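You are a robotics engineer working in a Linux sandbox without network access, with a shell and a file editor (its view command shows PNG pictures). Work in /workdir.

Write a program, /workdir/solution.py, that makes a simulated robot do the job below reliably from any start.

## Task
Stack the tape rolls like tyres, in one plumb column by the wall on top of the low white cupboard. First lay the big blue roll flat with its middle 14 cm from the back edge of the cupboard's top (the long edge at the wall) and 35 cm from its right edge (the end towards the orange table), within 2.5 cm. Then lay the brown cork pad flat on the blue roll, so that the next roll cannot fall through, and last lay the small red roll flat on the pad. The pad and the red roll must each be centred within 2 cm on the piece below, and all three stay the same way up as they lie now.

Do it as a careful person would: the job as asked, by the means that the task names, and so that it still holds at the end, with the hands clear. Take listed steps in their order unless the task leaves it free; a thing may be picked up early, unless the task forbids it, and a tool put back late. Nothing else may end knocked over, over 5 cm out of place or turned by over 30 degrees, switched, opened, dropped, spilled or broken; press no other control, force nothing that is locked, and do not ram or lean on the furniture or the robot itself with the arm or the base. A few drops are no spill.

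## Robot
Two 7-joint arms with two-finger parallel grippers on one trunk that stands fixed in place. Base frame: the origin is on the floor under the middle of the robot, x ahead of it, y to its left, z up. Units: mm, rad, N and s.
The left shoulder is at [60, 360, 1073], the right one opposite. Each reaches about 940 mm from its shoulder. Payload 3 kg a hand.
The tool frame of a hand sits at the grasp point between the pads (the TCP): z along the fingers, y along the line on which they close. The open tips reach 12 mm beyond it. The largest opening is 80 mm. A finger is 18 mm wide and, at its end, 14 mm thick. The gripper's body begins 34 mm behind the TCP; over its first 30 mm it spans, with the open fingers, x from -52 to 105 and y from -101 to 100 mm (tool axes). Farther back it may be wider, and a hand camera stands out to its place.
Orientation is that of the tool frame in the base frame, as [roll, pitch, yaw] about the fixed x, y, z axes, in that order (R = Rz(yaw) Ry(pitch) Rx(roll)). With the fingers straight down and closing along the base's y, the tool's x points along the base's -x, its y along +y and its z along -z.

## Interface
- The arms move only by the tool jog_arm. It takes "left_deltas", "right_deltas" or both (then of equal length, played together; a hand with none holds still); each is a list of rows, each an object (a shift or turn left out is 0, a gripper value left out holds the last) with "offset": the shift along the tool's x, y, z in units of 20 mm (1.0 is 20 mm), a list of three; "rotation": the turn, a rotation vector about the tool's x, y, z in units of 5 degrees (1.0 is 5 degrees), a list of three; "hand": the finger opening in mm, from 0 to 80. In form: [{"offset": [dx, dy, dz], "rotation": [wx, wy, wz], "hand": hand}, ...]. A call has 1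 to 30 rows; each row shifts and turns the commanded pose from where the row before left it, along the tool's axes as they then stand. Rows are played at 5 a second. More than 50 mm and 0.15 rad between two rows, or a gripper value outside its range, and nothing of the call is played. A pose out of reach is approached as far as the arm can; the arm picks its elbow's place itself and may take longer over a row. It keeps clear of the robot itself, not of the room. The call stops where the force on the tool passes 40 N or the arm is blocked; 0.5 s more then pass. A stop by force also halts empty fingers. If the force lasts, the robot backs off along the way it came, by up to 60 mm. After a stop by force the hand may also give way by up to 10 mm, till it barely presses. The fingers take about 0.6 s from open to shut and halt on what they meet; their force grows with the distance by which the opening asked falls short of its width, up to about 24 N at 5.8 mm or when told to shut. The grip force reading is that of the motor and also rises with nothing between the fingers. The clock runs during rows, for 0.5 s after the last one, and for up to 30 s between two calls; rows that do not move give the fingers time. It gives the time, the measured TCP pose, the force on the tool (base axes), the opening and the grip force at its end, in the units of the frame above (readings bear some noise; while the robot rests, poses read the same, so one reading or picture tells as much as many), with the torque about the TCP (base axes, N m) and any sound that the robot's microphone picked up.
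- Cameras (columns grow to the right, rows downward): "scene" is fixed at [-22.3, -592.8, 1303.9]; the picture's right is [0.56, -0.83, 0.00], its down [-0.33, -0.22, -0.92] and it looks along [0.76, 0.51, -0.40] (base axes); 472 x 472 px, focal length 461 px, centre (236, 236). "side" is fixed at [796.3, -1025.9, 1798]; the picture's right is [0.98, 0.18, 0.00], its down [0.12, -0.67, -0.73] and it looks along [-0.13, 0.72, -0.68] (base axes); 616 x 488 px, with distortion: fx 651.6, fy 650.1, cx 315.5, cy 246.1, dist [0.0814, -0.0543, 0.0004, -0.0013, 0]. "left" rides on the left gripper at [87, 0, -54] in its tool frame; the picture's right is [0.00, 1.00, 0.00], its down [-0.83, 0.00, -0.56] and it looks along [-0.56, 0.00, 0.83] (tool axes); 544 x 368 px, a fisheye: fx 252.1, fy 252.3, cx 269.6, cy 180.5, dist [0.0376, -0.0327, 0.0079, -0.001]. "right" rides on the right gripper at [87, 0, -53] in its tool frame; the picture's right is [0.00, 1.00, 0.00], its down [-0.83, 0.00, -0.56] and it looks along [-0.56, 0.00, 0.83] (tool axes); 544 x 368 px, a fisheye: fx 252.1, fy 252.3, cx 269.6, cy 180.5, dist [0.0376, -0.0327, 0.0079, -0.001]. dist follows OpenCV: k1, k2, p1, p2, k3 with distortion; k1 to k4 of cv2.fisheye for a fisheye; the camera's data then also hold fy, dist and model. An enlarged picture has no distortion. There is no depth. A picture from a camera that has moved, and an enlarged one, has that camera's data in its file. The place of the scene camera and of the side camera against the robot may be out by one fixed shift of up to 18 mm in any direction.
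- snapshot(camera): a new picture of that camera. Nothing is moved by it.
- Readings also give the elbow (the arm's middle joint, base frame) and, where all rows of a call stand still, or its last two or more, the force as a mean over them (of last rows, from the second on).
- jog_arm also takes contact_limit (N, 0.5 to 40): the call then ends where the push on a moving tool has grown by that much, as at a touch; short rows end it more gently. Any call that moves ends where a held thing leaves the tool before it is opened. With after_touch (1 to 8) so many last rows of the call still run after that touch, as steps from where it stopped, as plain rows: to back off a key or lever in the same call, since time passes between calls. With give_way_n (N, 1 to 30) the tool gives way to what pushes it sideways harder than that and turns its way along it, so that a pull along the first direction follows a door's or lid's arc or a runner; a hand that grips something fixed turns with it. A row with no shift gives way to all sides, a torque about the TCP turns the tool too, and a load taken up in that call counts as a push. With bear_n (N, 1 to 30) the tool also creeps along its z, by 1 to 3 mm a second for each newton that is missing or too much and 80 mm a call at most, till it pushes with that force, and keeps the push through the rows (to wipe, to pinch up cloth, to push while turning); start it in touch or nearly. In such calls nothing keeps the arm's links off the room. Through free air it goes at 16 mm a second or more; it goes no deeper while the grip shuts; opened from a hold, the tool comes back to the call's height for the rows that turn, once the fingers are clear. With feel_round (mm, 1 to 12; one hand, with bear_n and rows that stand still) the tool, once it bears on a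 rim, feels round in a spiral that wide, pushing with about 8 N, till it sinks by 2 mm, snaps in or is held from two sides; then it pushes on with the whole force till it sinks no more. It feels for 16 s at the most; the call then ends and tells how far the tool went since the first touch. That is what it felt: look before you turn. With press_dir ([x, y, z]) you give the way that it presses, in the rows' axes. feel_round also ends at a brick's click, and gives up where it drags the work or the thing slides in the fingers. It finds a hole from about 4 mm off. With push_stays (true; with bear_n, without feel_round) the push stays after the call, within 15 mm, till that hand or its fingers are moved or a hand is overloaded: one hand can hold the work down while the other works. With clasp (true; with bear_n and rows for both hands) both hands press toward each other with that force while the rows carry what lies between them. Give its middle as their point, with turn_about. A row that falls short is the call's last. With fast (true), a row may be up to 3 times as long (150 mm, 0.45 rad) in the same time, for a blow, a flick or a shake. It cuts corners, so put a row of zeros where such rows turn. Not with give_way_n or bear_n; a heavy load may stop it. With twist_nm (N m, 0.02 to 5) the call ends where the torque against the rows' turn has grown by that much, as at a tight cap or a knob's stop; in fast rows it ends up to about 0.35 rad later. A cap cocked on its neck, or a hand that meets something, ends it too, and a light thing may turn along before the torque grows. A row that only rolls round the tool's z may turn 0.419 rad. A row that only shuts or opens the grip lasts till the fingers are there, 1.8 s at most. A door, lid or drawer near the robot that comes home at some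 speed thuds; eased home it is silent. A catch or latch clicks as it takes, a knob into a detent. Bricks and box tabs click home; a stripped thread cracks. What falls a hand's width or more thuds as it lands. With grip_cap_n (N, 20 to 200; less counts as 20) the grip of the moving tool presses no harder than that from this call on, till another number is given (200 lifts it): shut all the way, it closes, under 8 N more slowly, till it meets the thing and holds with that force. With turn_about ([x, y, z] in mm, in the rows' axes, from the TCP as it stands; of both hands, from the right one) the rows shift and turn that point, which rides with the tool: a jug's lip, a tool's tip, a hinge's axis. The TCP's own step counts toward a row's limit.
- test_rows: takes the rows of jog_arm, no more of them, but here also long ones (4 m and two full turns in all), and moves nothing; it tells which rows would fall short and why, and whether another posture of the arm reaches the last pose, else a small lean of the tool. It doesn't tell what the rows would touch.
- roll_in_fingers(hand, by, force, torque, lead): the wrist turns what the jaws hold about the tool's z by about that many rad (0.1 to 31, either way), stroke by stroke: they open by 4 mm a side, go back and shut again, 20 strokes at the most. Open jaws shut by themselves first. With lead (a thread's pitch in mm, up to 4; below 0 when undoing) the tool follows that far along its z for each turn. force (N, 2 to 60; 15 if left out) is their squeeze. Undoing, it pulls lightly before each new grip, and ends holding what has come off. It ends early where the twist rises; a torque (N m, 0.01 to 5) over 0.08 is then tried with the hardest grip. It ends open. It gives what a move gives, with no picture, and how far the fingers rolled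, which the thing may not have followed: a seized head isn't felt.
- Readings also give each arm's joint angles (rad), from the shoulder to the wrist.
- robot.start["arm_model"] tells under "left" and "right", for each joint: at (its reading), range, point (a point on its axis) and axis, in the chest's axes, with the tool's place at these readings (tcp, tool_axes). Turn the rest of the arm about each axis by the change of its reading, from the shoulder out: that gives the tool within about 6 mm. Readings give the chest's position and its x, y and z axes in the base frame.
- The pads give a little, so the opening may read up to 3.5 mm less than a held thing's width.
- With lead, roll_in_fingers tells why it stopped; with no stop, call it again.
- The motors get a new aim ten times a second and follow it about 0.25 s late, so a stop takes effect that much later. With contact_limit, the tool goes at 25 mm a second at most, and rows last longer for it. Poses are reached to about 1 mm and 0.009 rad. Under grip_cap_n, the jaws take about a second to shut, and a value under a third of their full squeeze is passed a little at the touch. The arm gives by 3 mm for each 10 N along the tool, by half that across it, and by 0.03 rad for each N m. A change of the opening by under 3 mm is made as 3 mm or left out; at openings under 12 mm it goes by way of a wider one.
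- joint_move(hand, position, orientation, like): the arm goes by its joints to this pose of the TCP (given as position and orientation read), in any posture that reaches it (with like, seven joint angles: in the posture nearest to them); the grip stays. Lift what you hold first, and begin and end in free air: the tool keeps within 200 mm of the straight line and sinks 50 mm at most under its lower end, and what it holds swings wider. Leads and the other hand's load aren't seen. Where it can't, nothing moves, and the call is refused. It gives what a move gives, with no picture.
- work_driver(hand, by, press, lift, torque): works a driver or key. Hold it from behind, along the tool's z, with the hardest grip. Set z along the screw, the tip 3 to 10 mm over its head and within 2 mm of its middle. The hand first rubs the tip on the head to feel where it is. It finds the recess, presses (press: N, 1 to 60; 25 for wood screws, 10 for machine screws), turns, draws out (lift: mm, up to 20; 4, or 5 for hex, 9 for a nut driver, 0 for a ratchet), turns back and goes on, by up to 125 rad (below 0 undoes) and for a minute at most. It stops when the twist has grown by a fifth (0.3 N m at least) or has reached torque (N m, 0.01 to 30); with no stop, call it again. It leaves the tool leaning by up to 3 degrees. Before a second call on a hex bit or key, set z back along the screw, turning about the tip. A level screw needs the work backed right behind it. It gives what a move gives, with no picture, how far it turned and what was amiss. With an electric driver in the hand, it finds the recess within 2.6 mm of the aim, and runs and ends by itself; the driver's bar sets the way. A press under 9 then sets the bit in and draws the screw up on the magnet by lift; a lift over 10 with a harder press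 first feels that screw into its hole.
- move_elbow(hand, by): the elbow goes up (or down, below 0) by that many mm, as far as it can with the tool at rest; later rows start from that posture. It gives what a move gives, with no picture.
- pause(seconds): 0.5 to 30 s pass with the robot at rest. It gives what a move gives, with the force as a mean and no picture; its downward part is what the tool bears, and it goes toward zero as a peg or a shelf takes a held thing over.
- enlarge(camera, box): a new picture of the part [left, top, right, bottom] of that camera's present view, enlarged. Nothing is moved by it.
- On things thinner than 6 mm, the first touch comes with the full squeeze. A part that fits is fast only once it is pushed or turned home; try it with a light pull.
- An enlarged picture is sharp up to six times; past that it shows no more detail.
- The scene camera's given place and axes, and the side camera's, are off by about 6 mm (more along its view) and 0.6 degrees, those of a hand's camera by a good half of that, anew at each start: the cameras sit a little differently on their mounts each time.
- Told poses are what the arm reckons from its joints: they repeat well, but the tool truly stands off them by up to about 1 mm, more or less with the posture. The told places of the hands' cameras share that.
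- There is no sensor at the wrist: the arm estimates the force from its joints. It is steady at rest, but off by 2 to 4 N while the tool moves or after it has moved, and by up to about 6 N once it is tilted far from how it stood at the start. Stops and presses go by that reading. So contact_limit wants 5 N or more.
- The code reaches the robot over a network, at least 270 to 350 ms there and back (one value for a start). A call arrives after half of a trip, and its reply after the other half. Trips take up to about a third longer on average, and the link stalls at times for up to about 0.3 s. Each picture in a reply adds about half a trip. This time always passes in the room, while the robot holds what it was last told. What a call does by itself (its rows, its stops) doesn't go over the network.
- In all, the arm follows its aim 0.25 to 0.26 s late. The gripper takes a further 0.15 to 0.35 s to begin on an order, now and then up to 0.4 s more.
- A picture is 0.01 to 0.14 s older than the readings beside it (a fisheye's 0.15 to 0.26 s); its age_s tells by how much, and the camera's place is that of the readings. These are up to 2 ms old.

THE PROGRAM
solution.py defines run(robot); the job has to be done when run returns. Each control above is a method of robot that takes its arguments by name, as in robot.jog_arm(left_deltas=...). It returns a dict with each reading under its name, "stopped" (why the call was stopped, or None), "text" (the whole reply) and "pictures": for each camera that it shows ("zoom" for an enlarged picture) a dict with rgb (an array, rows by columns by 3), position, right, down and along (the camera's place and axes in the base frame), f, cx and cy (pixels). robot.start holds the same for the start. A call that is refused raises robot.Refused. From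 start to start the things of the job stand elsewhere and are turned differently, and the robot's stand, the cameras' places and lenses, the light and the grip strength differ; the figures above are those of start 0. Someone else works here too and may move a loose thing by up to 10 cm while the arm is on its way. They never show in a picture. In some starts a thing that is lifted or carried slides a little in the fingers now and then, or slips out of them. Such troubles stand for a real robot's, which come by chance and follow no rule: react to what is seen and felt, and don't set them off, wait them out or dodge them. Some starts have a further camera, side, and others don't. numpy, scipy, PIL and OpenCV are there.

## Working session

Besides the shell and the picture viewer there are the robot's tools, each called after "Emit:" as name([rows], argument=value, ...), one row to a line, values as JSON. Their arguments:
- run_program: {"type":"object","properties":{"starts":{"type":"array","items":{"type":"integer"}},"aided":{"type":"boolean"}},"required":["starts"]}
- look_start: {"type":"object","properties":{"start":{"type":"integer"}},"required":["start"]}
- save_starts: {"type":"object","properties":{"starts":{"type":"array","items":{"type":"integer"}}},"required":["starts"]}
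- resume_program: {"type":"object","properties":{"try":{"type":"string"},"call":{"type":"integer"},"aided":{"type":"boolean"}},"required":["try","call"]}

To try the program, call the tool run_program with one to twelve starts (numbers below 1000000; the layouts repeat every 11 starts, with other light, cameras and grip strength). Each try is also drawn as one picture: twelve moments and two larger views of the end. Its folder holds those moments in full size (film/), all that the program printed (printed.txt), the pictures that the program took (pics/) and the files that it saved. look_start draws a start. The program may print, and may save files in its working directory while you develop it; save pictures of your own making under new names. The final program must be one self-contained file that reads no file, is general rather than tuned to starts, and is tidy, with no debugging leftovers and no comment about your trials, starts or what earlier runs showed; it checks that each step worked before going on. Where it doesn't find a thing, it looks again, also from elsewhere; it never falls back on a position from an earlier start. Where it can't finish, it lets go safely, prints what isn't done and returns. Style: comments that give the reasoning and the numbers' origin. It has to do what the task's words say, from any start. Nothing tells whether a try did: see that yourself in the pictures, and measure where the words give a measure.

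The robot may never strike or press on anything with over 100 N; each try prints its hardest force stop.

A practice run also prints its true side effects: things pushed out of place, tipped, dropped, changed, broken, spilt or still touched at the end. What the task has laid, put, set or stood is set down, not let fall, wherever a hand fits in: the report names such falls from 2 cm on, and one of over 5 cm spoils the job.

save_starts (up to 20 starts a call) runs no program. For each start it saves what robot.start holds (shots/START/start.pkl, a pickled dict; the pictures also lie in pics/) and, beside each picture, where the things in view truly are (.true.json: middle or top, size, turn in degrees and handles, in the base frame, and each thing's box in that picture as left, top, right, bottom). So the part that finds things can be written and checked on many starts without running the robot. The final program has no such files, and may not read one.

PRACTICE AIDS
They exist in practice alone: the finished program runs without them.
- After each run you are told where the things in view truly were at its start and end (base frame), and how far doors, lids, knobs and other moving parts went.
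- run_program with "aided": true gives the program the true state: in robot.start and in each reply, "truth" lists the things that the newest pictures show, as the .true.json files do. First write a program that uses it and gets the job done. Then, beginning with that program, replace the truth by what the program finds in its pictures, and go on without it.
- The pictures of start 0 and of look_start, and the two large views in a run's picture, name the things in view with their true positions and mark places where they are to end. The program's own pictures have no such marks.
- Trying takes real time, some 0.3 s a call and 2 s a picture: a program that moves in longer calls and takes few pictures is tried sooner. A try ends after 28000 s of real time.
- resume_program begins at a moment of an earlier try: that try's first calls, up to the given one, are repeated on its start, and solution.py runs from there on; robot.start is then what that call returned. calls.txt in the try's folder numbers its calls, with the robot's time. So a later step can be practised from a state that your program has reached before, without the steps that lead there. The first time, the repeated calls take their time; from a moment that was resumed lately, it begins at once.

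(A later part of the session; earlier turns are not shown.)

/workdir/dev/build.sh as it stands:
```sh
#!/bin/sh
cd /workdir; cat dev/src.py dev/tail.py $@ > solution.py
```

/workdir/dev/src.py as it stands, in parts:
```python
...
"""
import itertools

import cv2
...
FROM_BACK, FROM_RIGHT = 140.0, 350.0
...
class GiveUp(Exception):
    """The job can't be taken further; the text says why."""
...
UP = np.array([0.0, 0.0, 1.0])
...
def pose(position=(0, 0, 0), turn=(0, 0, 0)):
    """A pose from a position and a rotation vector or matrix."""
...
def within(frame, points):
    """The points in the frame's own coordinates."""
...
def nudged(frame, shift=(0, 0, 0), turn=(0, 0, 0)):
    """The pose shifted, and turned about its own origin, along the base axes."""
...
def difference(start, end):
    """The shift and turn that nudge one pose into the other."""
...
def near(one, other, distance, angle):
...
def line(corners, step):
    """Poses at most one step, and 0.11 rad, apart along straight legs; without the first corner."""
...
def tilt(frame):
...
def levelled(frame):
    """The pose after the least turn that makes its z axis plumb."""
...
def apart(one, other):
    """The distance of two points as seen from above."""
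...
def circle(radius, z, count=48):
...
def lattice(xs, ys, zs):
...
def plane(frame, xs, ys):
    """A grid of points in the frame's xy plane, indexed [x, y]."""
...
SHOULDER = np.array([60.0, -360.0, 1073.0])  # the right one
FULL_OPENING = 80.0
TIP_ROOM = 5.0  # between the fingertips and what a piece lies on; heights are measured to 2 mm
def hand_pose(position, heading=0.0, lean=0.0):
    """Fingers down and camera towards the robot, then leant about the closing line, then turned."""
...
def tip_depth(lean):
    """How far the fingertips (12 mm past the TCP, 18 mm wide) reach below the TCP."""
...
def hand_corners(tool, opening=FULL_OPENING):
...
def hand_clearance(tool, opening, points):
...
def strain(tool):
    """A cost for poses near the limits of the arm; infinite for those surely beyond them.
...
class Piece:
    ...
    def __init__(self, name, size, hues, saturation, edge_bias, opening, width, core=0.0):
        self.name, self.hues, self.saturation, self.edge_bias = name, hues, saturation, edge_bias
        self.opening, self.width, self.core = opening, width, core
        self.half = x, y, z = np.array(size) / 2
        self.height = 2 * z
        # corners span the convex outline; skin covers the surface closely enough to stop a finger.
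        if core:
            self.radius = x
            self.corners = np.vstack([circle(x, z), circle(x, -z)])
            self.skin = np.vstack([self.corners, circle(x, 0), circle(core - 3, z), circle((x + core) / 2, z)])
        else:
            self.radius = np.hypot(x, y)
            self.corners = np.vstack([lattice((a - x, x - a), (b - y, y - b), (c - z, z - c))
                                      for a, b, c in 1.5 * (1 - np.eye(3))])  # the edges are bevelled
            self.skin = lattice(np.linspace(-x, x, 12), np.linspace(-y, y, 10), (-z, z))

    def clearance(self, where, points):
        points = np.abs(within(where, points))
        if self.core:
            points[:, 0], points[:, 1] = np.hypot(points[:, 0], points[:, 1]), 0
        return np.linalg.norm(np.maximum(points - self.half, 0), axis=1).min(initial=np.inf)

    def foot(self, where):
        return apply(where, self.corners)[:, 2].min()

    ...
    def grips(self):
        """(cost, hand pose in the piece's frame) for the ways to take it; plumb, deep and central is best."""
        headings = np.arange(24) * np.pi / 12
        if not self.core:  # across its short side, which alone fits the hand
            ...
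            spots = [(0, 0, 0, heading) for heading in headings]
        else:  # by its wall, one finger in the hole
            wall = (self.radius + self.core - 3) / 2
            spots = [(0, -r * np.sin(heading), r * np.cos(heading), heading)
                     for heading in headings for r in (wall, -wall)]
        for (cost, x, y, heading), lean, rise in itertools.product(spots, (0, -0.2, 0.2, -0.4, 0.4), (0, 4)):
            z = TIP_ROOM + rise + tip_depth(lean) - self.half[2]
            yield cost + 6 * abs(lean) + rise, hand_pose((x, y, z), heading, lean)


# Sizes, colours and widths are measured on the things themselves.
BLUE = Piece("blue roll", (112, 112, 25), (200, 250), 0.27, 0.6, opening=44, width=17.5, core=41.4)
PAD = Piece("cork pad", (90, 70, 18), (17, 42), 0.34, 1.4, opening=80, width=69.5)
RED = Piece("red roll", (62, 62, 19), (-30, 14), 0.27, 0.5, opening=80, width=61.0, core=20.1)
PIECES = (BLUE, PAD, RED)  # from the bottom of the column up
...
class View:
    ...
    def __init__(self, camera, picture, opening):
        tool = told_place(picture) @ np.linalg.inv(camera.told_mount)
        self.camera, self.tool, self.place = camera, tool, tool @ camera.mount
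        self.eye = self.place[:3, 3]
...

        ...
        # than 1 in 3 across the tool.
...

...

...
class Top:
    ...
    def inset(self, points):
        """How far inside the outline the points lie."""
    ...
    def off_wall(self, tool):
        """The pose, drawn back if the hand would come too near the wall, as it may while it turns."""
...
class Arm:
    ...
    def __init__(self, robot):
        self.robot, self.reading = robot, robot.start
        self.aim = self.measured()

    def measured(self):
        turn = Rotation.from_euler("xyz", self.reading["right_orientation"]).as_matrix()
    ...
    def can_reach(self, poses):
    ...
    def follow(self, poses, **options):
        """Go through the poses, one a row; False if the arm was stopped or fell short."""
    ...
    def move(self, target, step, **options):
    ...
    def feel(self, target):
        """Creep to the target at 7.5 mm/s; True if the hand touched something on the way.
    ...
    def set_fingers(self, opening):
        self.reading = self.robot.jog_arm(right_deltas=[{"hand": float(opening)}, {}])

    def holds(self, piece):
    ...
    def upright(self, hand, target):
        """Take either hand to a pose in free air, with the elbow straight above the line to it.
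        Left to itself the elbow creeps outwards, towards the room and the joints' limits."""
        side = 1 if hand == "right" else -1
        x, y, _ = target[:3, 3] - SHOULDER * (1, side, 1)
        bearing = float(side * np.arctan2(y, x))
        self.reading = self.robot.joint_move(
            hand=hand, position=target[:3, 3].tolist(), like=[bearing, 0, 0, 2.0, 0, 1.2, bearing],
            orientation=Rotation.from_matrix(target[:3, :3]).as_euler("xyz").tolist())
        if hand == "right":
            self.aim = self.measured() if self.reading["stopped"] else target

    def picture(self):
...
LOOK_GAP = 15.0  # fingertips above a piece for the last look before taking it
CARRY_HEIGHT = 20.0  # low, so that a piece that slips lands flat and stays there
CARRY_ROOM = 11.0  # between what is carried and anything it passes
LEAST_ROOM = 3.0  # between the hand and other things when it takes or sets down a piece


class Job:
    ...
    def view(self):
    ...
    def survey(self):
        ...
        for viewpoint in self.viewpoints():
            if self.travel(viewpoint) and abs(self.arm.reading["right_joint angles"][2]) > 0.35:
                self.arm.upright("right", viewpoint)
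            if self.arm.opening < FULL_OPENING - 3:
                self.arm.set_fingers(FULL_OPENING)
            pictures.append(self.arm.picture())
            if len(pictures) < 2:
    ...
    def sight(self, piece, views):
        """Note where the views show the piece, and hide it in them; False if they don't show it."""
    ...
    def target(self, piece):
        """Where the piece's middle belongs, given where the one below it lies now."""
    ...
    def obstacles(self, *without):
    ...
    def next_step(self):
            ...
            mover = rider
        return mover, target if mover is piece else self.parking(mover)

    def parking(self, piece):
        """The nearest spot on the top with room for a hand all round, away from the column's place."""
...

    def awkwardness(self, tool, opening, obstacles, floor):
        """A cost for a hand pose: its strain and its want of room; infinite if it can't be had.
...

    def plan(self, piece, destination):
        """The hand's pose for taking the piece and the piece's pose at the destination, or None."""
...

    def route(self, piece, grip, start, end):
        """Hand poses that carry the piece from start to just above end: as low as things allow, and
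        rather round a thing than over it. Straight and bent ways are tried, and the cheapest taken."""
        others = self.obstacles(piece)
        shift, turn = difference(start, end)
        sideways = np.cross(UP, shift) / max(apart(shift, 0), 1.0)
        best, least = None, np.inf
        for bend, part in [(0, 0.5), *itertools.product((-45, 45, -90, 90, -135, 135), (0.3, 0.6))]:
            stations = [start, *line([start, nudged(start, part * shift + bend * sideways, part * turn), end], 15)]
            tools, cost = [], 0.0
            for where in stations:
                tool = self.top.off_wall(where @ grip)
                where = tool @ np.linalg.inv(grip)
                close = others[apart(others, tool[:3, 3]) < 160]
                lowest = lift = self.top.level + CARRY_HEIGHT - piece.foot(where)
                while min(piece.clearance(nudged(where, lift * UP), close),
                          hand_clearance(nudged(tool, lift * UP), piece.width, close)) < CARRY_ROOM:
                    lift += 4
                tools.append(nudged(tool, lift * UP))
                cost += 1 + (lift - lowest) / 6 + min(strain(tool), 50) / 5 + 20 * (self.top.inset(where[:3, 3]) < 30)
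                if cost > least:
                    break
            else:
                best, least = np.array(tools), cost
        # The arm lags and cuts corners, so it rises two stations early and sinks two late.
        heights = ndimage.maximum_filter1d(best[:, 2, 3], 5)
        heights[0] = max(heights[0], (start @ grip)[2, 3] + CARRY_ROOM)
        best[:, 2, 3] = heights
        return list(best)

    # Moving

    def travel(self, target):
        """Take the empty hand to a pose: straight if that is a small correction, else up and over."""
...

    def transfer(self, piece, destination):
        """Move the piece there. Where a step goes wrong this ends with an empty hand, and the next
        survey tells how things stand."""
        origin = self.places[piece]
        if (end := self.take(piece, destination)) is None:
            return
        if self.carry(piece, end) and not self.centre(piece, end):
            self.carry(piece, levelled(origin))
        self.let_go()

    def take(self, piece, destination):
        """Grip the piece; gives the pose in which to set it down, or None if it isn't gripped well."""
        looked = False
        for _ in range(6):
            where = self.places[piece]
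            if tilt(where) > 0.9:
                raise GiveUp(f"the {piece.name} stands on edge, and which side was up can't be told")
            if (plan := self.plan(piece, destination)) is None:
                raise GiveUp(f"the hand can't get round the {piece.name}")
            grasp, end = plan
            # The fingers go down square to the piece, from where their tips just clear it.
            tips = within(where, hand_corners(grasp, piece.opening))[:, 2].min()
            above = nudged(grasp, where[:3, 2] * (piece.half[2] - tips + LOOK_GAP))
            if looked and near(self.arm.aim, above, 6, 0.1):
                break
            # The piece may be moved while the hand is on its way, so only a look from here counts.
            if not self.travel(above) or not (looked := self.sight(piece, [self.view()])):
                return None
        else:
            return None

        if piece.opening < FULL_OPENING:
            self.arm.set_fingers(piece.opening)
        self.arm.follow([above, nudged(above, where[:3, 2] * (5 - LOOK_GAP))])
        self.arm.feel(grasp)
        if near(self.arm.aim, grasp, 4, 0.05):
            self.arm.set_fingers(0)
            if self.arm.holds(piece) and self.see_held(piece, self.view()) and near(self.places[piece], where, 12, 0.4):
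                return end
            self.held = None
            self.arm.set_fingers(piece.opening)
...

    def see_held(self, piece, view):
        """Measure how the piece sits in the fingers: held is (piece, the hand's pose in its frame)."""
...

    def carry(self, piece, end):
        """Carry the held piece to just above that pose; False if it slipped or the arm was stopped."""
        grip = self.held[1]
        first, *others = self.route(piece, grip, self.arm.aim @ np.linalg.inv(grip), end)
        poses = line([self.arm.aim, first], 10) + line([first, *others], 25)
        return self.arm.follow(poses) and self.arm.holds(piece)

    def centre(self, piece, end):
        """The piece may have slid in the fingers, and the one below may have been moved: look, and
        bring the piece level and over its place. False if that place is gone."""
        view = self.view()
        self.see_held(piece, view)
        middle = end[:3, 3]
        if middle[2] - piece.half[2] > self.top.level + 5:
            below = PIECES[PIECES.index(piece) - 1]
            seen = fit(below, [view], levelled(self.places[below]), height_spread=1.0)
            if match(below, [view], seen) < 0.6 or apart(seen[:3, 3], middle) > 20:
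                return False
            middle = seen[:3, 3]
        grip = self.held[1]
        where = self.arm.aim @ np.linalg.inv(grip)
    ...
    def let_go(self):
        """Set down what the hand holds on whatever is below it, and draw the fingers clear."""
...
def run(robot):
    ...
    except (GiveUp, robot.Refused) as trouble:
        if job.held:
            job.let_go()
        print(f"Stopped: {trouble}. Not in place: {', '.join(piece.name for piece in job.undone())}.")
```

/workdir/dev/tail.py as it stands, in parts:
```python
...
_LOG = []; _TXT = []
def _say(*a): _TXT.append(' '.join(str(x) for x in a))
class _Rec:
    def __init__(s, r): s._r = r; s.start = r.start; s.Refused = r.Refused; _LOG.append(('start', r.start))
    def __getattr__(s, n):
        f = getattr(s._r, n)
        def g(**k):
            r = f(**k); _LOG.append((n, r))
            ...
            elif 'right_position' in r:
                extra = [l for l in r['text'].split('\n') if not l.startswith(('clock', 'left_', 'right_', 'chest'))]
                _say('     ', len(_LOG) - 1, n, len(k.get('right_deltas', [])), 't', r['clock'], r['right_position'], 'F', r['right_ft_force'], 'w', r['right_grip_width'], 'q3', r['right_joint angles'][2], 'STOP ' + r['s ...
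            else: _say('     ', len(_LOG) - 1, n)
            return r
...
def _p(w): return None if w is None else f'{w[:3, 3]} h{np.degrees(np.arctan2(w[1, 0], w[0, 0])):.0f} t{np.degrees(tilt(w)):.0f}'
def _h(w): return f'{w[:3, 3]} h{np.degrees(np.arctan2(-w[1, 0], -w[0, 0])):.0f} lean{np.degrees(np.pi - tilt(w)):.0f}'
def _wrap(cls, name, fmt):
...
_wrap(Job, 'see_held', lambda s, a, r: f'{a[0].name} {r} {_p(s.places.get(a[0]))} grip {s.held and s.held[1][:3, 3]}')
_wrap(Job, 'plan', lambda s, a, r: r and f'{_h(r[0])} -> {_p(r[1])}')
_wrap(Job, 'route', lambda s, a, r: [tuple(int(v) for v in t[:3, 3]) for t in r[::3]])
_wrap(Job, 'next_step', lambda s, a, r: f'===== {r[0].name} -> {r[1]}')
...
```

```bash
cd /workdir && cp dev/src.py dev/src_v1.py && python3 - <<'E'
s=open('dev/src.py').read()
def rep(a,b,n=1):
    global s
    assert s.count(a)==n,(a,s.count(a))
    s=s.replace(a,b)

rep("import itertools\n","import collections\nimport contextlib\nimport itertools\n")
rep('''    def clearance(self, where, points):
        points = np.abs(within(where, points))
        if self.core:
            points[:, 0], points[:, 1] = np.hypot(points[:, 0], points[:, 1]), 0
        return np.linalg.norm(np.maximum(points - self.half, 0), axis=1).min(initial=np.inf)
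''','''    def clearance(self, where, points):
        """From the piece to the nearest of the points; below 0 by as much as one lies inside it."""
        points = np.abs(within(where, points))
        if self.core:
            points[:, 0], points[:, 1] = np.hypot(points[:, 0], points[:, 1]), 0
        beyond = points - self.half
        return np.min(np.linalg.norm(np.maximum(beyond, 0), axis=1) + np.minimum(beyond.max(1), 0), initial=np.inf)
''')
rep('''        else:  # by its wall, one finger in the hole
            wall = (self.radius + self.core - 3) / 2
            spots = [(0, -r * np.sin(heading), r * np.cos(heading), heading)
                     for heading in headings for r in (wall, -wall)]
        for (cost, x, y, heading), lean, rise in itertools.product(spots, (0, -0.2, 0.2, -0.4, 0.4), (0, 4)):
            z = TIP_ROOM + rise + tip_depth(lean) - self.half[2]
            yield cost + 6 * abs(lean) + rise, hand_pose((x, y, z), heading, lean)
''','''        else:  # by its wall, one finger in the hole
            spots = [(0, -r * np.sin(heading), r * np.cos(heading), heading)
                     for heading in headings for r in (self.wall, -self.wall)]
        for (cost, x, y, heading), lean, rise in itertools.product(spots, (0, -0.2, 0.2, -0.4, 0.4), (0, 4)):
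            z = TIP_ROOM + rise + tip_depth(lean) - self.half[2]
            yield cost + 6 * abs(lean) + rise, hand_pose((x, y, z), heading, lean)

    def presses(self):
        """The same for the ways to set the shut fingertips on its top face."""
        spots = circle(self.wall, 0, 8) if self.core else lattice((0, -25, 25), (0, -20, 20), [0])
        for (x, y, _), heading, lean in itertools.product(spots, np.arange(12) * np.pi / 6, (0, -0.3, 0.3)):
            yield np.hypot(x, y) / 10 + 6 * abs(lean), hand_pose((x, y, self.half[2] + tip_depth(lean)), heading, lean)
''')
rep('''            self.radius = x
''','''            self.radius, self.wall = x, (x + core - 3) / 2  # the cardboard is 3 mm thick
''')
rep("self.camera, self.tool, self.place = camera, tool, tool @ camera.mount","self.camera, self.place = camera, tool @ camera.mount")

rep('''        self.aim = self.measured()

    def measured''','''        self.aim, self.asked_opening = self.measured(), None

    def measured''')
rep('''        self.reading = self.robot.jog_arm(right_deltas=[{"hand": float(opening)}, {}])
''','''        if opening != self.asked_opening:
            self.reading = self.robot.jog_arm(right_deltas=[{"hand": float(opening)}, {}])
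            self.asked_opening = opening
''')
rep('''        Left to itself the elbow creeps outwards, towards the room and the joints' limits."""''',
'''        Left to itself the elbow creeps outwards, towards the room and the joints' limits.
        Where this is refused the arm stays as it is, which does no harm."""''')
rep('''        self.reading = self.robot.joint_move(
            hand=hand, position=target[:3, 3].tolist(), like=[bearing, 0, 0, 2.0, 0, 1.2, bearing],
            orientation=Rotation.from_matrix(target[:3, :3]).as_euler("xyz").tolist())
        if hand == "right":
            self.aim = self.measured() if self.reading["stopped"] else target
''','''        with contextlib.suppress(self.robot.Refused):
            self.reading = self.robot.joint_move(
                hand=hand, position=target[:3, 3].tolist(), like=[bearing, 0, 0, 2.0, 0, 1.2, bearing],
                orientation=Rotation.from_matrix(target[:3, :3]).as_euler("xyz").tolist())
            if hand == "right":
                self.aim = self.measured() if self.reading["stopped"] else target
''')
rep('''            if self.travel(viewpoint) and abs(self.arm.reading["right_joint angles"][2]) > 0.35:
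                self.arm.upright("right", viewpoint)
            if self.arm.opening < FULL_OPENING - 3:
                self.arm.set_fingers(FULL_OPENING)
''','''            if self.travel(viewpoint):
                self.arm.upright("right", viewpoint)
            self.arm.set_fingers(FULL_OPENING)
''')
rep('''LEAST_ROOM = 3.0  # between the hand and other things when it takes or sets down a piece
''','''SAG = 6.0  # more room under it, as it can slide down by up to the 13 mm that the fingers overlap it
LEAST_ROOM = 3.0  # between the hand and other things when it takes or sets down a piece

# The hand's pose and opening at the piece, and the piece's pose afterwards. Shut fingers drag it.
Plan = collections.namedtuple("Plan", "tool opening end")
''')
rep("return mover, target if mover is piece else self.parking(mover)",
'''if mover is not piece and (target := next(self.free_spots(mover), None)) is None:
            raise GiveUp(f"there is no free spot for the {mover.name}")
        return mover, target''')
a=s.index("    def parking(self, piece):"); b=s.index("    def awkwardness(")
s=s[:a]+'''    def free_spots(self, piece):
        """Places for the piece's middle with room for a hand all round, off the column's; nearest first.
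        The fingers need 25 mm beside the piece, and the hand's body 120 mm to things that reach up to it."""
        spots = plane(self.top.frame, np.arange(-self.top.depth, -FROM_BACK, 20), np.arange(0, self.top.length, 20))
        spots = spots.reshape(-1, 3) + piece.half[2] * UP
        others = np.vstack([self.obstacles(piece), self.target(BLUE) + BLUE.skin])
        room = np.where(others[:, 2] > self.top.level + 46, 120, piece.radius + 30)
        return (spot for spot in spots[np.argsort(apart(spots, self.places[piece][:3, 3]))]
                if self.top.inset(spot) > piece.radius + 10 and 330 < apart(spot, SHOULDER) < 760
                and np.all(apart(others, spot) > room))

'''+s[b:]

a=s.index("    def plan(self, piece, destination):"); b=s.index("    def route(")
s=s[:a]+'''    def feasible(self, piece, options, opening):
        """Those of the piece's grips or presses that the hand can take where it lies, cheapest first."""
        where, others = self.places[piece], self.obstacles(piece)
        floor = min(self.top.level, piece.foot(where))
        # A small cost for turning keeps the choice steady from one look to the next.
        options = [(cost + np.linalg.norm(difference(self.arm.aim, where @ grip)[1]) / 2
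                    + self.awkwardness(where @ grip, opening, others, floor), grip) for cost, grip in options]
        return sorted((option for option in options if option[0] < np.inf), key=lambda option: option[0])

    def plan_lift(self, piece, destination):
        """The best plan for lifting the piece to the destination, or None."""
        where, others = self.places[piece], self.obstacles(piece)
        floor = destination[2] - piece.half[2]
        if floor > self.top.level + 5:
            others = others[others[:, 2] > floor + 5]
        plans = []
        for cost, grip in self.feasible(piece, piece.grips(), piece.opening)[:60]:
            ends = [(abs(turn), pose(destination, nudged(levelled(where), turn=turn * UP)[:3, :3]))
                    for turn in np.arange(-4, 5) * 0.4]
            more, end = min(((turn + self.awkwardness(end @ grip, piece.opening, others, floor), end)
                             for turn, end in ends), key=lambda option: option[0])
            plans.append((cost + more, where @ grip, end @ grip, end))
        for cost, take, put, end in sorted(plans, key=lambda option: option[0])[:15]:
            if cost < np.inf and self.arm.can_reach([nudged(take, 80 * UP), take, nudged(put, 30 * UP), put]):
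                return Plan(take, piece.opening, end)
        return None

    def plan_drag(self, piece):
        """A plan for drawing a piece that the fingers can't get round to a free spot, or None."""
        where, others = self.places[piece], self.obstacles(piece)
        presses = self.feasible(piece, piece.presses(), 0)[:20]
        least = min(piece.clearance(where, others), LEAST_ROOM) - 1  # it may touch something already
        for spot in self.free_spots(piece):
            way = line([where, pose((*spot[:2], where[2, 3]), where[:3, :3])], 8)
            if len(way) < 3 or any(piece.clearance(station, others) < least for station in way):
                continue
            for _, press in presses:
                if (all(self.awkwardness(station @ press, 0, others, self.top.level) < np.inf for station in way)
                        and self.arm.can_reach([nudged(where @ press, 80 * UP), where @ press, way[-1] @ press])):
                    return Plan(where @ press, 0, way[-1])
        return None

'''+s[b:]

a=s.index("    def route("); b=s.index("    # Moving")
s=s[:a]+'''    def route(self, piece, grip, start, end):
        """Hand poses that carry the piece from start to just above end: as low as things allow, and
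        rather round a thing than over it. Straight and bent ways are tried, and the cheapest taken.
        It comes in legs, which end where the piece is about to pass over something."""
        others = self.obstacles(piece)
        shift, turn = difference(start, end)
        sideways = np.cross(UP, shift) / max(apart(shift, 0), 1.0)
        best, least = None, np.inf
        for bend, part in [(0, 0.5), *itertools.product((-45, 45, -90, 90, -135, 135), (0.3, 0.6))]:
            stations = [start, *line([start, nudged(start, part * shift + bend * sideways, part * turn), end], 15)]
            tools, lifts, cost = [], [], 0.0
            for where in stations:
                tool = self.top.off_wall(where @ grip)
                tool[2, 3] += self.top.level + CARRY_HEIGHT - piece.foot(where)
                where = tool @ np.linalg.inv(grip)
                close, lift = others[apart(others, tool[:3, 3]) < 160], 0
                while min(piece.clearance(nudged(where, lift * UP), close),
                          hand_clearance(nudged(tool, lift * UP), piece.width, close)) < CARRY_ROOM:
                    lift += 2
                tools.append(tool)
                lifts.append(lift + SAG * (lift > 0))
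                cost += 1 + lift / 6 + min(strain(tool), 50) / 5 + 20 * (self.top.inset(where[:3, 3]) < 30)
                if cost > least:
                    break
            else:
                best, least = (tools, lifts), cost
        # The arm lags and cuts corners, so it rises two stations early and sinks two late.
        tools, lifts = best[0], ndimage.maximum_filter1d(best[1], 5)
        rises = np.flatnonzero(np.diff(lifts > 0, prepend=False) & (lifts > 0))
        return np.split(np.array([nudged(tool, lift * UP) for tool, lift in zip(tools, lifts)]), np.maximum(rises, 1))

'''+s[b:]

a=s.index("    def transfer("); b=s.index("    def see_held(")
s=s[:a]+'''    def transfer(self, piece, destination):
        """Move the piece there, or failing that into the open. Where a step goes wrong this ends with
        an empty hand, and the next survey tells how things stand."""
        if (plan := self.approach(piece, destination)) is None:
            return
        origin = self.places[piece]
        if plan.opening == 0:
            self.drag(piece, plan)
        elif self.take(piece, plan) and self.carry(piece, plan.end) and not self.centre(piece, plan.end):
            self.carry(piece, levelled(origin))
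        self.let_go()

    def approach(self, piece, destination):
        """Bring the fingertips to just above the piece; gives the plan that holds there, or None."""
        looked = False
        for _ in range(6):
            where = self.places[piece]
            if tilt(where) > 0.9:
                raise GiveUp(f"the {piece.name} stands on edge, and which side was up can't be told")
            if (plan := self.plan_lift(piece, destination) or self.plan_drag(piece)) is None:
                raise GiveUp(f"the hand can't get at the {piece.name}")
            self.arm.set_fingers(plan.opening)
            # The fingers go down square to the piece, from where their tips just clear it.
            tips = within(where, hand_corners(plan.tool, plan.opening))[:, 2].min()
            above = nudged(plan.tool, where[:3, 2] * (piece.half[2] - tips + LOOK_GAP))
            if looked and near(self.arm.aim, above, 6, 0.1):
                return plan if self.arm.follow([above, nudged(above, where[:3, 2] * (5 - LOOK_GAP))]) else None
            # The piece may be moved while the hand is on its way, so only a look from here counts.
            if not self.travel(above) or not (looked := self.sight(piece, [self.view()])):
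                break
        return None

    def drag(self, piece, plan):
        """Bear lightly on the piece and draw it along: the rubber tips grip it better than the top does."""
        where = self.places[piece]
        if self.arm.feel(nudged(plan.tool, -5 * where[:3, 2])):
            self.arm.move(nudged(self.arm.aim, difference(where, plan.end)[0]), 6, bear_n=6)

    def take(self, piece, plan):
        """Go down round the piece and grip it; False if it isn't then held as planned."""
        where, start = self.places[piece], self.arm.aim
        self.arm.feel(plan.tool)
        if near(self.arm.aim, plan.tool, 4, 0.05):
            self.arm.set_fingers(0)
            if self.arm.holds(piece) and self.see_held(piece, self.view()) and near(self.places[piece], where, 12, 0.4):
                return True
            self.held = None
            self.arm.set_fingers(piece.opening)
        self.arm.move(start, 8)
        return False

'''+s[b:]

a=s.index("    def carry("); b=s.index("    def centre(")
s=s[:a]+'''    def carry(self, piece, end):
        """Carry the held piece to just above that pose; False if it slipped or the arm was stopped.
        A piece that slid down in the fingers would sweep along what it passes, so before each such
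        pass it is looked at, and the hand goes higher by as much as it sags."""
        def hang():
            return self.arm.aim[2, 3] - piece.foot(self.arm.aim @ np.linalg.inv(self.held[1]))

        grip, sag = self.held[1], 0.0
        for number, leg in enumerate(self.route(piece, grip, self.arm.aim @ np.linalg.inv(grip), end)):
            if number:
                before = hang()
                if not self.see_held(piece, self.view()) or not near(self.held[1], grip, 25, 0.35):
                    return False
                sag += max(hang() - before, 0)
            first, *others = [nudged(tool, sag * UP) for tool in leg] or [self.arm.aim]
            if not self.arm.follow(line([self.arm.aim, first], 12) + line([first, *others], 25)):
                return False
        return self.arm.holds(piece)

'''+s[b:]
rep('''        if job.held:
            job.let_go()
''','''        job.let_go()
''')
open('dev/src.py','w').write(s)

t=open('dev/tail.py').read()
t=t.replace("_wrap(Job, 'plan', lambda s, a, r: r and f'{_h(r[0])} -> {_p(r[1])}')","for _n in ('plan_lift', 'plan_drag'): _wrap(Job, _n, lambda s, a, r: r and f'{_h(r[0])} -> {_p(r[2])}')")
t=t.replace("[tuple(int(v) for v in t[:3, 3]) for t in r[::3]]","[[tuple(int(v) for v in t[:3, 3]) for t in l[::3]] for l in r]")
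t=t.replace("if not l.startswith(('clock', 'left_', 'right_', 'chest'))","if not l.startswith(('clock', 'left_', 'right_', 'chest', 'right joints allow'))")
t=t.replace("'STOP ' + r['stopped'] if r['stopped'] else '', ' '.join(extra)[:160])","'STOP ' + r['stopped'][:90] if r['stopped'] else ' '.join(extra)[:160])")
open('dev/tail.py','w').write(t)
E
dev/build.sh; python3 -c "import solution"; python3 - <<'E'
import pickle
L=pickle.load(open('/workdir/runs/008_start51/log.pkl','rb'))
print(L[-1][1]['truth'])
E
```

```text
[{'name': 'masking tape', 'centre': [509.0, -162.0, 812.0], 'size': [112.0, 112.0, 25.0], 'yaw': -5.0, 'tilt': 0, 'foot_top_z': [800.0, 825.0]}, {'name': 'cupboard top', 'top': [448.0, -110.0, 800.0], 'size': [790.0, 390.0], 'yaw': -90.0}, {'name': 'cork pad', 'centre': [384.0, -66.0, 809.0], 'size': [90.0, 70.0, 18.0], 'yaw': 92.0, 'tilt': 0, 'foot_top_z': [800.0, 818.0]}, {'name': 'insulating tape', 'centre': [357.0, 44.0, 809.0], 'size': [62.0, 62.0, 19.0], 'yaw': -21.0, 'tilt': 0, 'foot_top_z': [800.0, 819.0]}, {'name': 'rubber stamp', 'centre': [548.0, -430.0, 839.0], 'size': [62.0, 32.0, 78.0], 'yaw': -90.0, 'tilt': 0, 'foot_top_z': [800.0, 878.0], 'handles': [[548.0, -430.0, 861.0]]}, {'name': 'square plywood template', 'centre': [342.0, 185.0, 802.0], 'size': [170.0, 170.0, 4.0], 'yaw': -97.0, 'tilt': 0, 'foot_top_z': [800.0, 804.0]}]
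```

```bash
cd /workdir && python3 - <<'E'
t=open('dev/tail.py').read()
t=t.replace("    def __init__(s, r): s._r = r; s.start = r.start; s.Refused = r.Refused; _LOG.append(('start', r.start))",
"""    def __init__(s, r):
        s._r = r; s.start = dict(r.start); s.Refused = r.Refused
        if 'right' not in (s.start.get('pictures') or {}): s.start['pictures'] = r.snapshot(camera='right')['pictures']
        _LOG.append(('start', s.start))""")
t=t.replace("            else: _say('     ', len(_LOG) - 1, n)","            else: _say('     ', len(_LOG) - 1, n, *[f\"| {t['name'][:4]} {t['centre']} h{t['yaw']:.0f} t{t['tilt']}\" for t in r.get('truth') or [] if t['name'] in ('masking tape', 'cork pad', 'insulating tape')])")
open('dev/tail.py','w').write(t)
E
dev/build.sh
```

```text
(no output)
```

Emit:
resume_program(try="007_start51", call=65, aided=true)

```text
start 51: the program ran to its end; ended at 212 s after 57 calls; force stops 0; side effects: none; picture: runs/009_start51/film.png
truly, at the start (base frame, mm): masking tape middle [477.0, -228.0, 812.0], turned -8.0 degrees; cupboard top top [448.0, -110.0, 800.0], turned -90.0 degrees; cork pad middle [370.0, -54.0, 809.0], turned 92.0 degrees; insulating tape middle [357.0, 44.0, 809.0], turned -21.0 degrees; rubber stamp middle [548.0, -430.0, 839.0], turned -90.0 degrees; square plywood template middle [342.0, 185.0, 802.0], turned -97.0 degrees; top left parts cabinet drawer middle [551.0, -694.0, 1008.0], slid to 0.0 (shut 0.0, open 125.0); second left parts cabinet drawer middle [551.0, -694.0, 935.0], slid to 0.0 (shut 0.0, open 125.0); third left parts cabinet drawer middle [551.0, -694.0, 862.0], slid to 0.0 (shut 0.0, open 125.0); bottom left parts cabinet drawer middle [551.0, -694.0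, 789.0], slid to 0.0 (shut 0.0, open 125.0); top second parts cabinet drawer middle [551.0, -792.0, 1008.0], slid to 0.0 (shut 0.0, open 125.0); second second parts cabinet drawer middle [551.0, -792.0, 935.0], slid to 0.0 (shut 0.0, open 125.0)
truly, at the end (base frame, mm): masking tape middle [510.0, -162.0, 812.0], turned -5.0 degrees; cupboard top top [448.0, -110.0, 800.0], turned -90.0 degrees; cork pad middle [509.0, -161.0, 834.0], turned 92.0 degrees; insulating tape middle [509.0, -161.0, 852.0], turned -44.0 degrees; rubber stamp middle [548.0, -430.0, 839.0], turned -90.0 degrees; top left parts cabinet drawer middle [551.0, -694.0, 1008.0], slid to 0.0 (shut 0.0, open 125.0); second left parts cabinet drawer middle [551.0, -694.0, 935.0], slid to 0.0 (shut 0.0, open 125.0)
truly, parts that move: top left parts cabinet drawer slides from 0 (shut) to 125 (open) mm: 0 at the start, 0 to 0 on the way, 0 at the end; second left parts cabinet drawer slides from 0 (shut) to 125 (open) mm: 0 at the start, 0 to 0 on the way, 0 at the end; third left parts cabinet drawer slides from 0 (shut) to 125 (open) mm: 0 at the start, 0 to 0 on the way, 0 at the end; bottom left parts cabinet drawer slides from 0 (shut) to 125 (open) mm: 0 at the start, 0 to 0 on the way, 0 at the end; top second parts cabinet drawer slides from 0 (shut) to 125 (open) mm: 0 at the start, 0 to 0 on the way, 0 at the end; second second parts cabinet drawer slides from 0 (shut) to 125 (open) mm: 0 at the start, 0 to 0 on the way, 0 at the end; left cupboard door turns from 0 (shut) to 108 (open) degrees: 0 at the start, 0 to 0 on the way, 0 at the end
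Done: the blue roll, the cork pad and the red roll stand in one column.
steps: ['cork', 'red']
```

```bash
cd /workdir && cut -c1-220 runs/009_start51/trace.txt
```

```text
      1 joint_move 0 t 116.5 [308.5, -307.6, 1141.0] F [2.0, -0.6, 1.9] w 79.9 q3 -0.077 
      2 jog_arm 2 t 117.7 [308.5, -307.6, 1141.1] F [2.0, -0.5, 1.9] w 79.9 q3 -0.077 
      3 jog_arm 3 t 119.1 [370.8, -329.7, 1220.3] F [-0.1, -0.4, 0.2] w 79.9 q3 -0.124 
      4 snapshot | mask [509.0, -162.0, 812.0] h-5 t0 | cork [398.0, -79.0, 809.0] h92 t0 | insu [357.0, 44.0, 809.0] h-21 t0
      5 jog_arm 7 t 122.4 [370.7, -79.4, 1218.8] F [2.1, 0.9, 1.4] w 79.9 q3 0.237 
      6 snapshot | mask [509.0, -162.0, 812.0] h-5 t0 | cork [398.0, -79.0, 809.0] h92 t0 | insu [357.0, 44.0, 809.0] h-21 t0
      7 jog_arm 3 t 125.6 [381.4, -80.3, 1148.3] F [1.6, -0.1, 1.8] w 79.9 q3 0.246 
      8 joint_move 0 t 127.0 [380.3, -81.1, 1149.5] F [2.0, 0.1, 1.3] w 79.9 q3 0.037 
      9 snapshot | mask [509.0, -162.0, 812.0] h-5 t0 | cork [398.0, -79.0, 809.0] h92 t0 | insu [357.0, 44.0, 809.0] h-21 t0
      10 jog_arm 8 t 130.5 [378.3, -359.8, 1149.9] F [-0.1, -1.4, 1.7] w 79.9 q3 -0.323 
      11 joint_move 0 t 132.9 [377.9, -360.1, 1149.1] F [0.4, -0.9, 1.9] w 79.9 q3 0.0 
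      12 snapshot | mask [509.0, -162.0, 812.0] h-5 t0 | cork [398.0, -79.0, 809.0] h92 t0 | insu [357.0, 44.0, 809.0] h-21 t0
  sight [0.1s] red roll True [357.8  43.5 808.7] h0 t0
  sight [0.0s] cork pad True [399.  -79.9 808.8] h92 t0
  sight [0.2s] blue roll True [ 510.  -163.7  811.7] h0 t0
  bystanders [0.0s] 1177 pts; tall [ 528.7 -472.5  815.2] [ 585.2 -392.   899.2]
  find_top [1.5s] [ 648.3 -511.1  799.2] h0 t0 420.0 800.0 goal [ 508.3 -161.1  811.7]
  next_step [0.0s] ===== cork pad -> [ 510.  -163.7  833.2]
  plan_lift [0.1s] [399.  -79.9 816.8] h92 lean0 -> [ 510.  -163.7  833.2] h92 t0
      14 jog_arm 20 t 139.3 [398.4, -79.5, 844.7] F [0.2, -0.4, 1.4] w 79.9 q3 0.166 
      15 snapshot | mask [509.0, -162.0, 812.0] h-5 t0 | cork [398.0, -79.0, 809.0] h92 t0 | insu [357.0, 44.0, 809.0] h-21 t0
  sight [0.0s] cork pad True [400.3 -79.9 808.5] h92 t0
  plan_lift [0.1s] [400.3 -79.9 816.5] h92 lean0 -> [ 510.  -163.7  833.2] h92 t0
      17 jog_arm 2 t 141.4 [399.6, -79.9, 834.1] F [0.2, -0.3, 1.6] w 79.9 q3 0.159 
      18 jog_arm 12 t 144.6 [400.3, -79.7, 816.5] F [0.4, -0.2, 1.2] w 79.9 q3 0.145 
      19 jog_arm 2 t 146.7 [400.3, -79.7, 816.5] F [0.4, -0.3, 1.0] w 69.1 q3 0.145 
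      20 snapshot | mask [509.0, -162.0, 812.0] h-5 t0 | cork [400.0, -79.0, 809.0] h92 t0 | insu [357.0, 44.0, 809.0] h-21 t0
  see_held [0.0s] cork pad True [401.8 -79.9 808.4] h92 t0 grip [-0.   1.5  8.2]
  route [0.2s] [[(400, -79, 858)], [(411, -88, 858), (443, -113, 858), (476, -138, 858), (508, -163, 858)]]
      21 jog_arm 4 t 148.9 [400.2, -79.9, 858.1] F [0.7, -1.4, 0.1] w 69.1 q3 0.18 
      22 snapshot | mask [509.0, -162.0, 812.0] h-5 t0 | cork [400.0, -79.0, 851.0] h92 t0 | insu [357.0, 44.0, 809.0] h-21 t0
  see_held [0.0s] cork pad True [401.2 -80.4 850.3] h92 t1 grip [0.6 1.  8.2]
      23 jog_arm 11 t 152.3 [509.3, -164.2, 858.8] F [-0.4, -0.6, 1.1] w 69.1 q3 0.082 
      24 snapshot | mask [509.0, -162.0, 812.0] h-5 t0 | cork [508.0, -163.0, 851.0] h92 t0 | insu [357.0, 44.0, 809.0] h-21 t0
  see_held [0.0s] cork pad True [ 509.9 -164.4  850. ] h92 t0 grip [0.6 1.4 8.7]
      25 jog_arm 1 t 153.8 [508.9, -163.2, 858.3] F [0.1, -0.8, 0.9] w 69.1 q3 0.082 
  centre [0.1s] True
      26 jog_arm 30 t 157.8 [510.3, -162.8, 841.4] F [-0.5, -0.5, 0.9] w 69.1 q3 0.079 STOP stopped in row 15 (right hand): the force on the tool changed by as much as was asked; the
      27 jog_arm 2 t 159.1 [509.1, -162.7, 841.3] F [-0.5, -0.7, 0.7] w 79.9 q3 0.079 
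      28 jog_arm 4 t 160.7 [509.3, -162.9, 871.2] F [-0.1, -1.2, 1.2] w 79.9 q3 0.089 
      29 jog_arm 19 t 165.4 [377.7, -82.5, 1149.1] F [0.2, -0.7, 0.7] w 79.9 q3 0.321 
      30 joint_move 0 t 167.0 [378.7, -81.7, 1149.1] F [0.0, -0.7, 1.0] w 79.9 q3 0.01 
      31 snapshot | mask [510.0, -162.0, 812.0] h-5 t0 | cork [509.0, -161.0, 834.0] h92 t0 | insu [357.0, 44.0, 809.0] h-21 t0
      32 jog_arm 8 t 169.8 [378.2, -362.1, 1148.9] F [0.3, -0.2, -0.4] w 79.9 q3 -0.34 
      33 joint_move 0 t 171.4 [378.6, -361.6, 1149.3] F [-0.4, 0.6, 0.7] w 79.9 q3 0.0 
      34 snapshot | mask [510.0, -162.0, 812.0] h-5 t0 | cork [509.0, -161.0, 834.0] h92 t0 | insu [357.0, 44.0, 809.0] h-21 t0
  sight [0.1s] red roll True [357.9  43.9 808.3] h0 t0
  sight [0.0s] cork pad True [ 509.2 -162.3  832.8] h92 t0
  sight [0.1s] blue roll True [ 510.  -163.7  811.6] h0 t0
  bystanders [0.0s] 1143 pts; tall [ 532.3 -479.1  815.2] [ 580.3 -391.1  899.2]
  next_step [0.0s] ===== red roll -> [ 509.2 -162.3  851.7]
  plan_lift [0.2s] [357.9  43.9 815.8] h60 lean0 -> [ 509.2 -162.3  851.7] h-23 t0
      36 jog_arm 18 t 177.0 [357.2, 43.7, 845.0] F [2.2, -0.2, 1.5] w 79.9 q3 0.408 
      37 snapshot | mask [510.0, -162.0, 812.0] h-5 t0 | cork [509.0, -161.0, 834.0] h92 t0 | insu [357.0, 44.0, 809.0] h-21 t0
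  sight [0.1s] red roll True [358.2  42.5 809.1] h0 t0
  plan_lift [0.2s] [358.2  42.5 816.6] h60 lean0 -> [ 509.2 -162.3  851.7] h-23 t0
      39 jog_arm 2 t 179.2 [357.5, 42.4, 835.4] F [2.3, -0.3, 1.5] w 79.9 q3 0.394 
      40 jog_arm 13 t 182.6 [357.8, 42.4, 815.9] F [0.6, -1.3, 1.6] w 79.9 q3 0.361 
      41 jog_arm 2 t 184.8 [357.9, 42.5, 816.1] F [0.5, -1.2, 1.7] w 60.5 q3 0.361 
      42 snapshot | mask [510.0, -162.0, 812.0] h-5 t0 | cork [509.0, -161.0, 834.0] h92 t0 | insu [358.0, 44.0, 810.0] h-21 t0
  see_held [0.0s] red roll True [359.1  42.4 808.9] h-0 t0 grip [-0.9  0.2  7.8]
  route [0.4s] [[(358, 42, 836), (392, 16, 836), (427, -9, 836), (461, -36, 836)], [(473, -44, 852), (490, -80, 876), (499, -121, 876), (508, -161, 876)]]
      43 jog_arm 11 t 188.7 [462.1, -35.7, 836.3] F [0.5, -1.0, 1.5] w 60.5 q3 0.312 
      44 snapshot | mask [510.0, -162.0, 812.0] h-5 t0 | cork [509.0, -161.0, 834.0] h92 t0 | insu [462.0, -35.0, 830.0] h-32 t0
  see_held [0.0s] red roll True [463.4 -35.9 829.1] h-11 t0 grip [-1.7 -0.5  7.3]
      45 jog_arm 12 t 192.4 [508.6, -162.2, 875.8] F [0.1, -1.5, 1.0] w 60.5 q3 0.251 
      46 snapshot | mask [510.0, -162.0, 812.0] h-5 t0 | cork [509.0, -161.0, 834.0] h92 t0 | insu [509.0, -161.0, 869.0] h-44 t0
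  see_held [0.0s] red roll True [ 509.4 -162.4  868.7] h-23 t1 grip [-1.2  0.2  7.7]
      47 jog_arm 1 t 193.8 [508.4, -162.0, 875.5] F [0.0, -1.5, 1.0] w 60.5 q3 0.248 
  centre [0.1s] True
      48 jog_arm 30 t 197.5 [508.7, -161.9, 858.9] F [1.5, -1.0, 2.3] w 60.5 q3 0.237 STOP stopped in row 14 (right hand): the force on the tool changed by as much as was asked; the
      49 jog_arm 2 t 199.1 [508.6, -161.9, 858.9] F [1.5, -1.0, 1.9] w 79.9 q3 0.237 
      50 jog_arm 4 t 200.6 [508.2, -162.3, 889.0] F [0.9, -1.9, 0.5] w 79.9 q3 0.255 
      51 jog_arm 11 t 203.6 [376.9, -81.0, 1148.8] F [1.0, -1.2, 1.0] w 79.9 q3 0.387 
      52 joint_move 0 t 205.3 [378.1, -81.7, 1149.4] F [-0.2, -1.5, 1.7] w 79.9 q3 0.005 
      53 snapshot | mask [510.0, -162.0, 812.0] h-5 t0 | cork [509.0, -161.0, 834.0] h92 t0 | insu [509.0, -161.0, 852.0] h-44 t0
      54 jog_arm 8 t 208.8 [379.2, -359.9, 1149.1] F [-1.1, -0.9, 1.2] w 79.9 q3 -0.337 
      55 joint_move 0 t 211.3 [378.6, -361.5, 1149.5] F [0.0, 0.3, 1.0] w 79.9 q3 -0.003 
      56 snapshot | mask [510.0, -162.0, 812.0] h-5 t0 | cork [509.0, -161.0, 834.0] h92 t0 | insu [509.0, -161.0, 852.0] h-44 t0
  sight [0.1s] red roll True [ 509.5 -162.2  851.9] h-23 t0
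  sight [0.0s] cork pad True [ 509.6 -162.5  833.3] h92 t0
  sight [0.1s] blue roll True [ 510.4 -163.7  812.7] h-0 t0
  bystanders [0.0s] 1110 pts; tall [ 532.3 -479.1  815.2] [ 580.3 -399.1  899.2]
```

```bash
cd /workdir && cat > dev/x_drop.py <<'E'


MOST_STEPS = 40
_carry = Job.carry
_drops = {}
_rng = []
def carry(self, piece, end):
    if not _rng: _rng.append(np.random.default_rng(int(self.arm.robot.start['pictures']['right']['rgb'].sum())))
    rng = _rng[0]
    where = self.places[piece]
    if piece is BLUE or _drops.get(piece, 0) >= 3 or end[2, 3] < self.top.level + 20 or tilt(where) > 0.1 or where[2, 3] > self.top.level + 20:
        return _carry(self, piece, end)
    _drops[piece] = _drops.get(piece, 0) + 1
    d = rng.uniform(35, 95) if piece is PAD else rng.uniform(30, 85)
    a = np.arctan2(*(where[:2, 3] - end[:2, 3])[::-1]) + rng.uniform(-0.6, 0.6)
    spot = nudged(end, (d * np.cos(a), d * np.sin(a), 0))
    if _carry(self, piece, spot):
        _say('  DROP', piece.name, round(d), 'from', self.arm.aim[:3, 3])
        self.arm.set_fingers(80)
        self.arm.reading = self.arm.robot.pause(seconds=1.0)
    return False
Job.carry = carry
E
dev/build.sh dev/x_drop.py
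```

```text
(no output)
```

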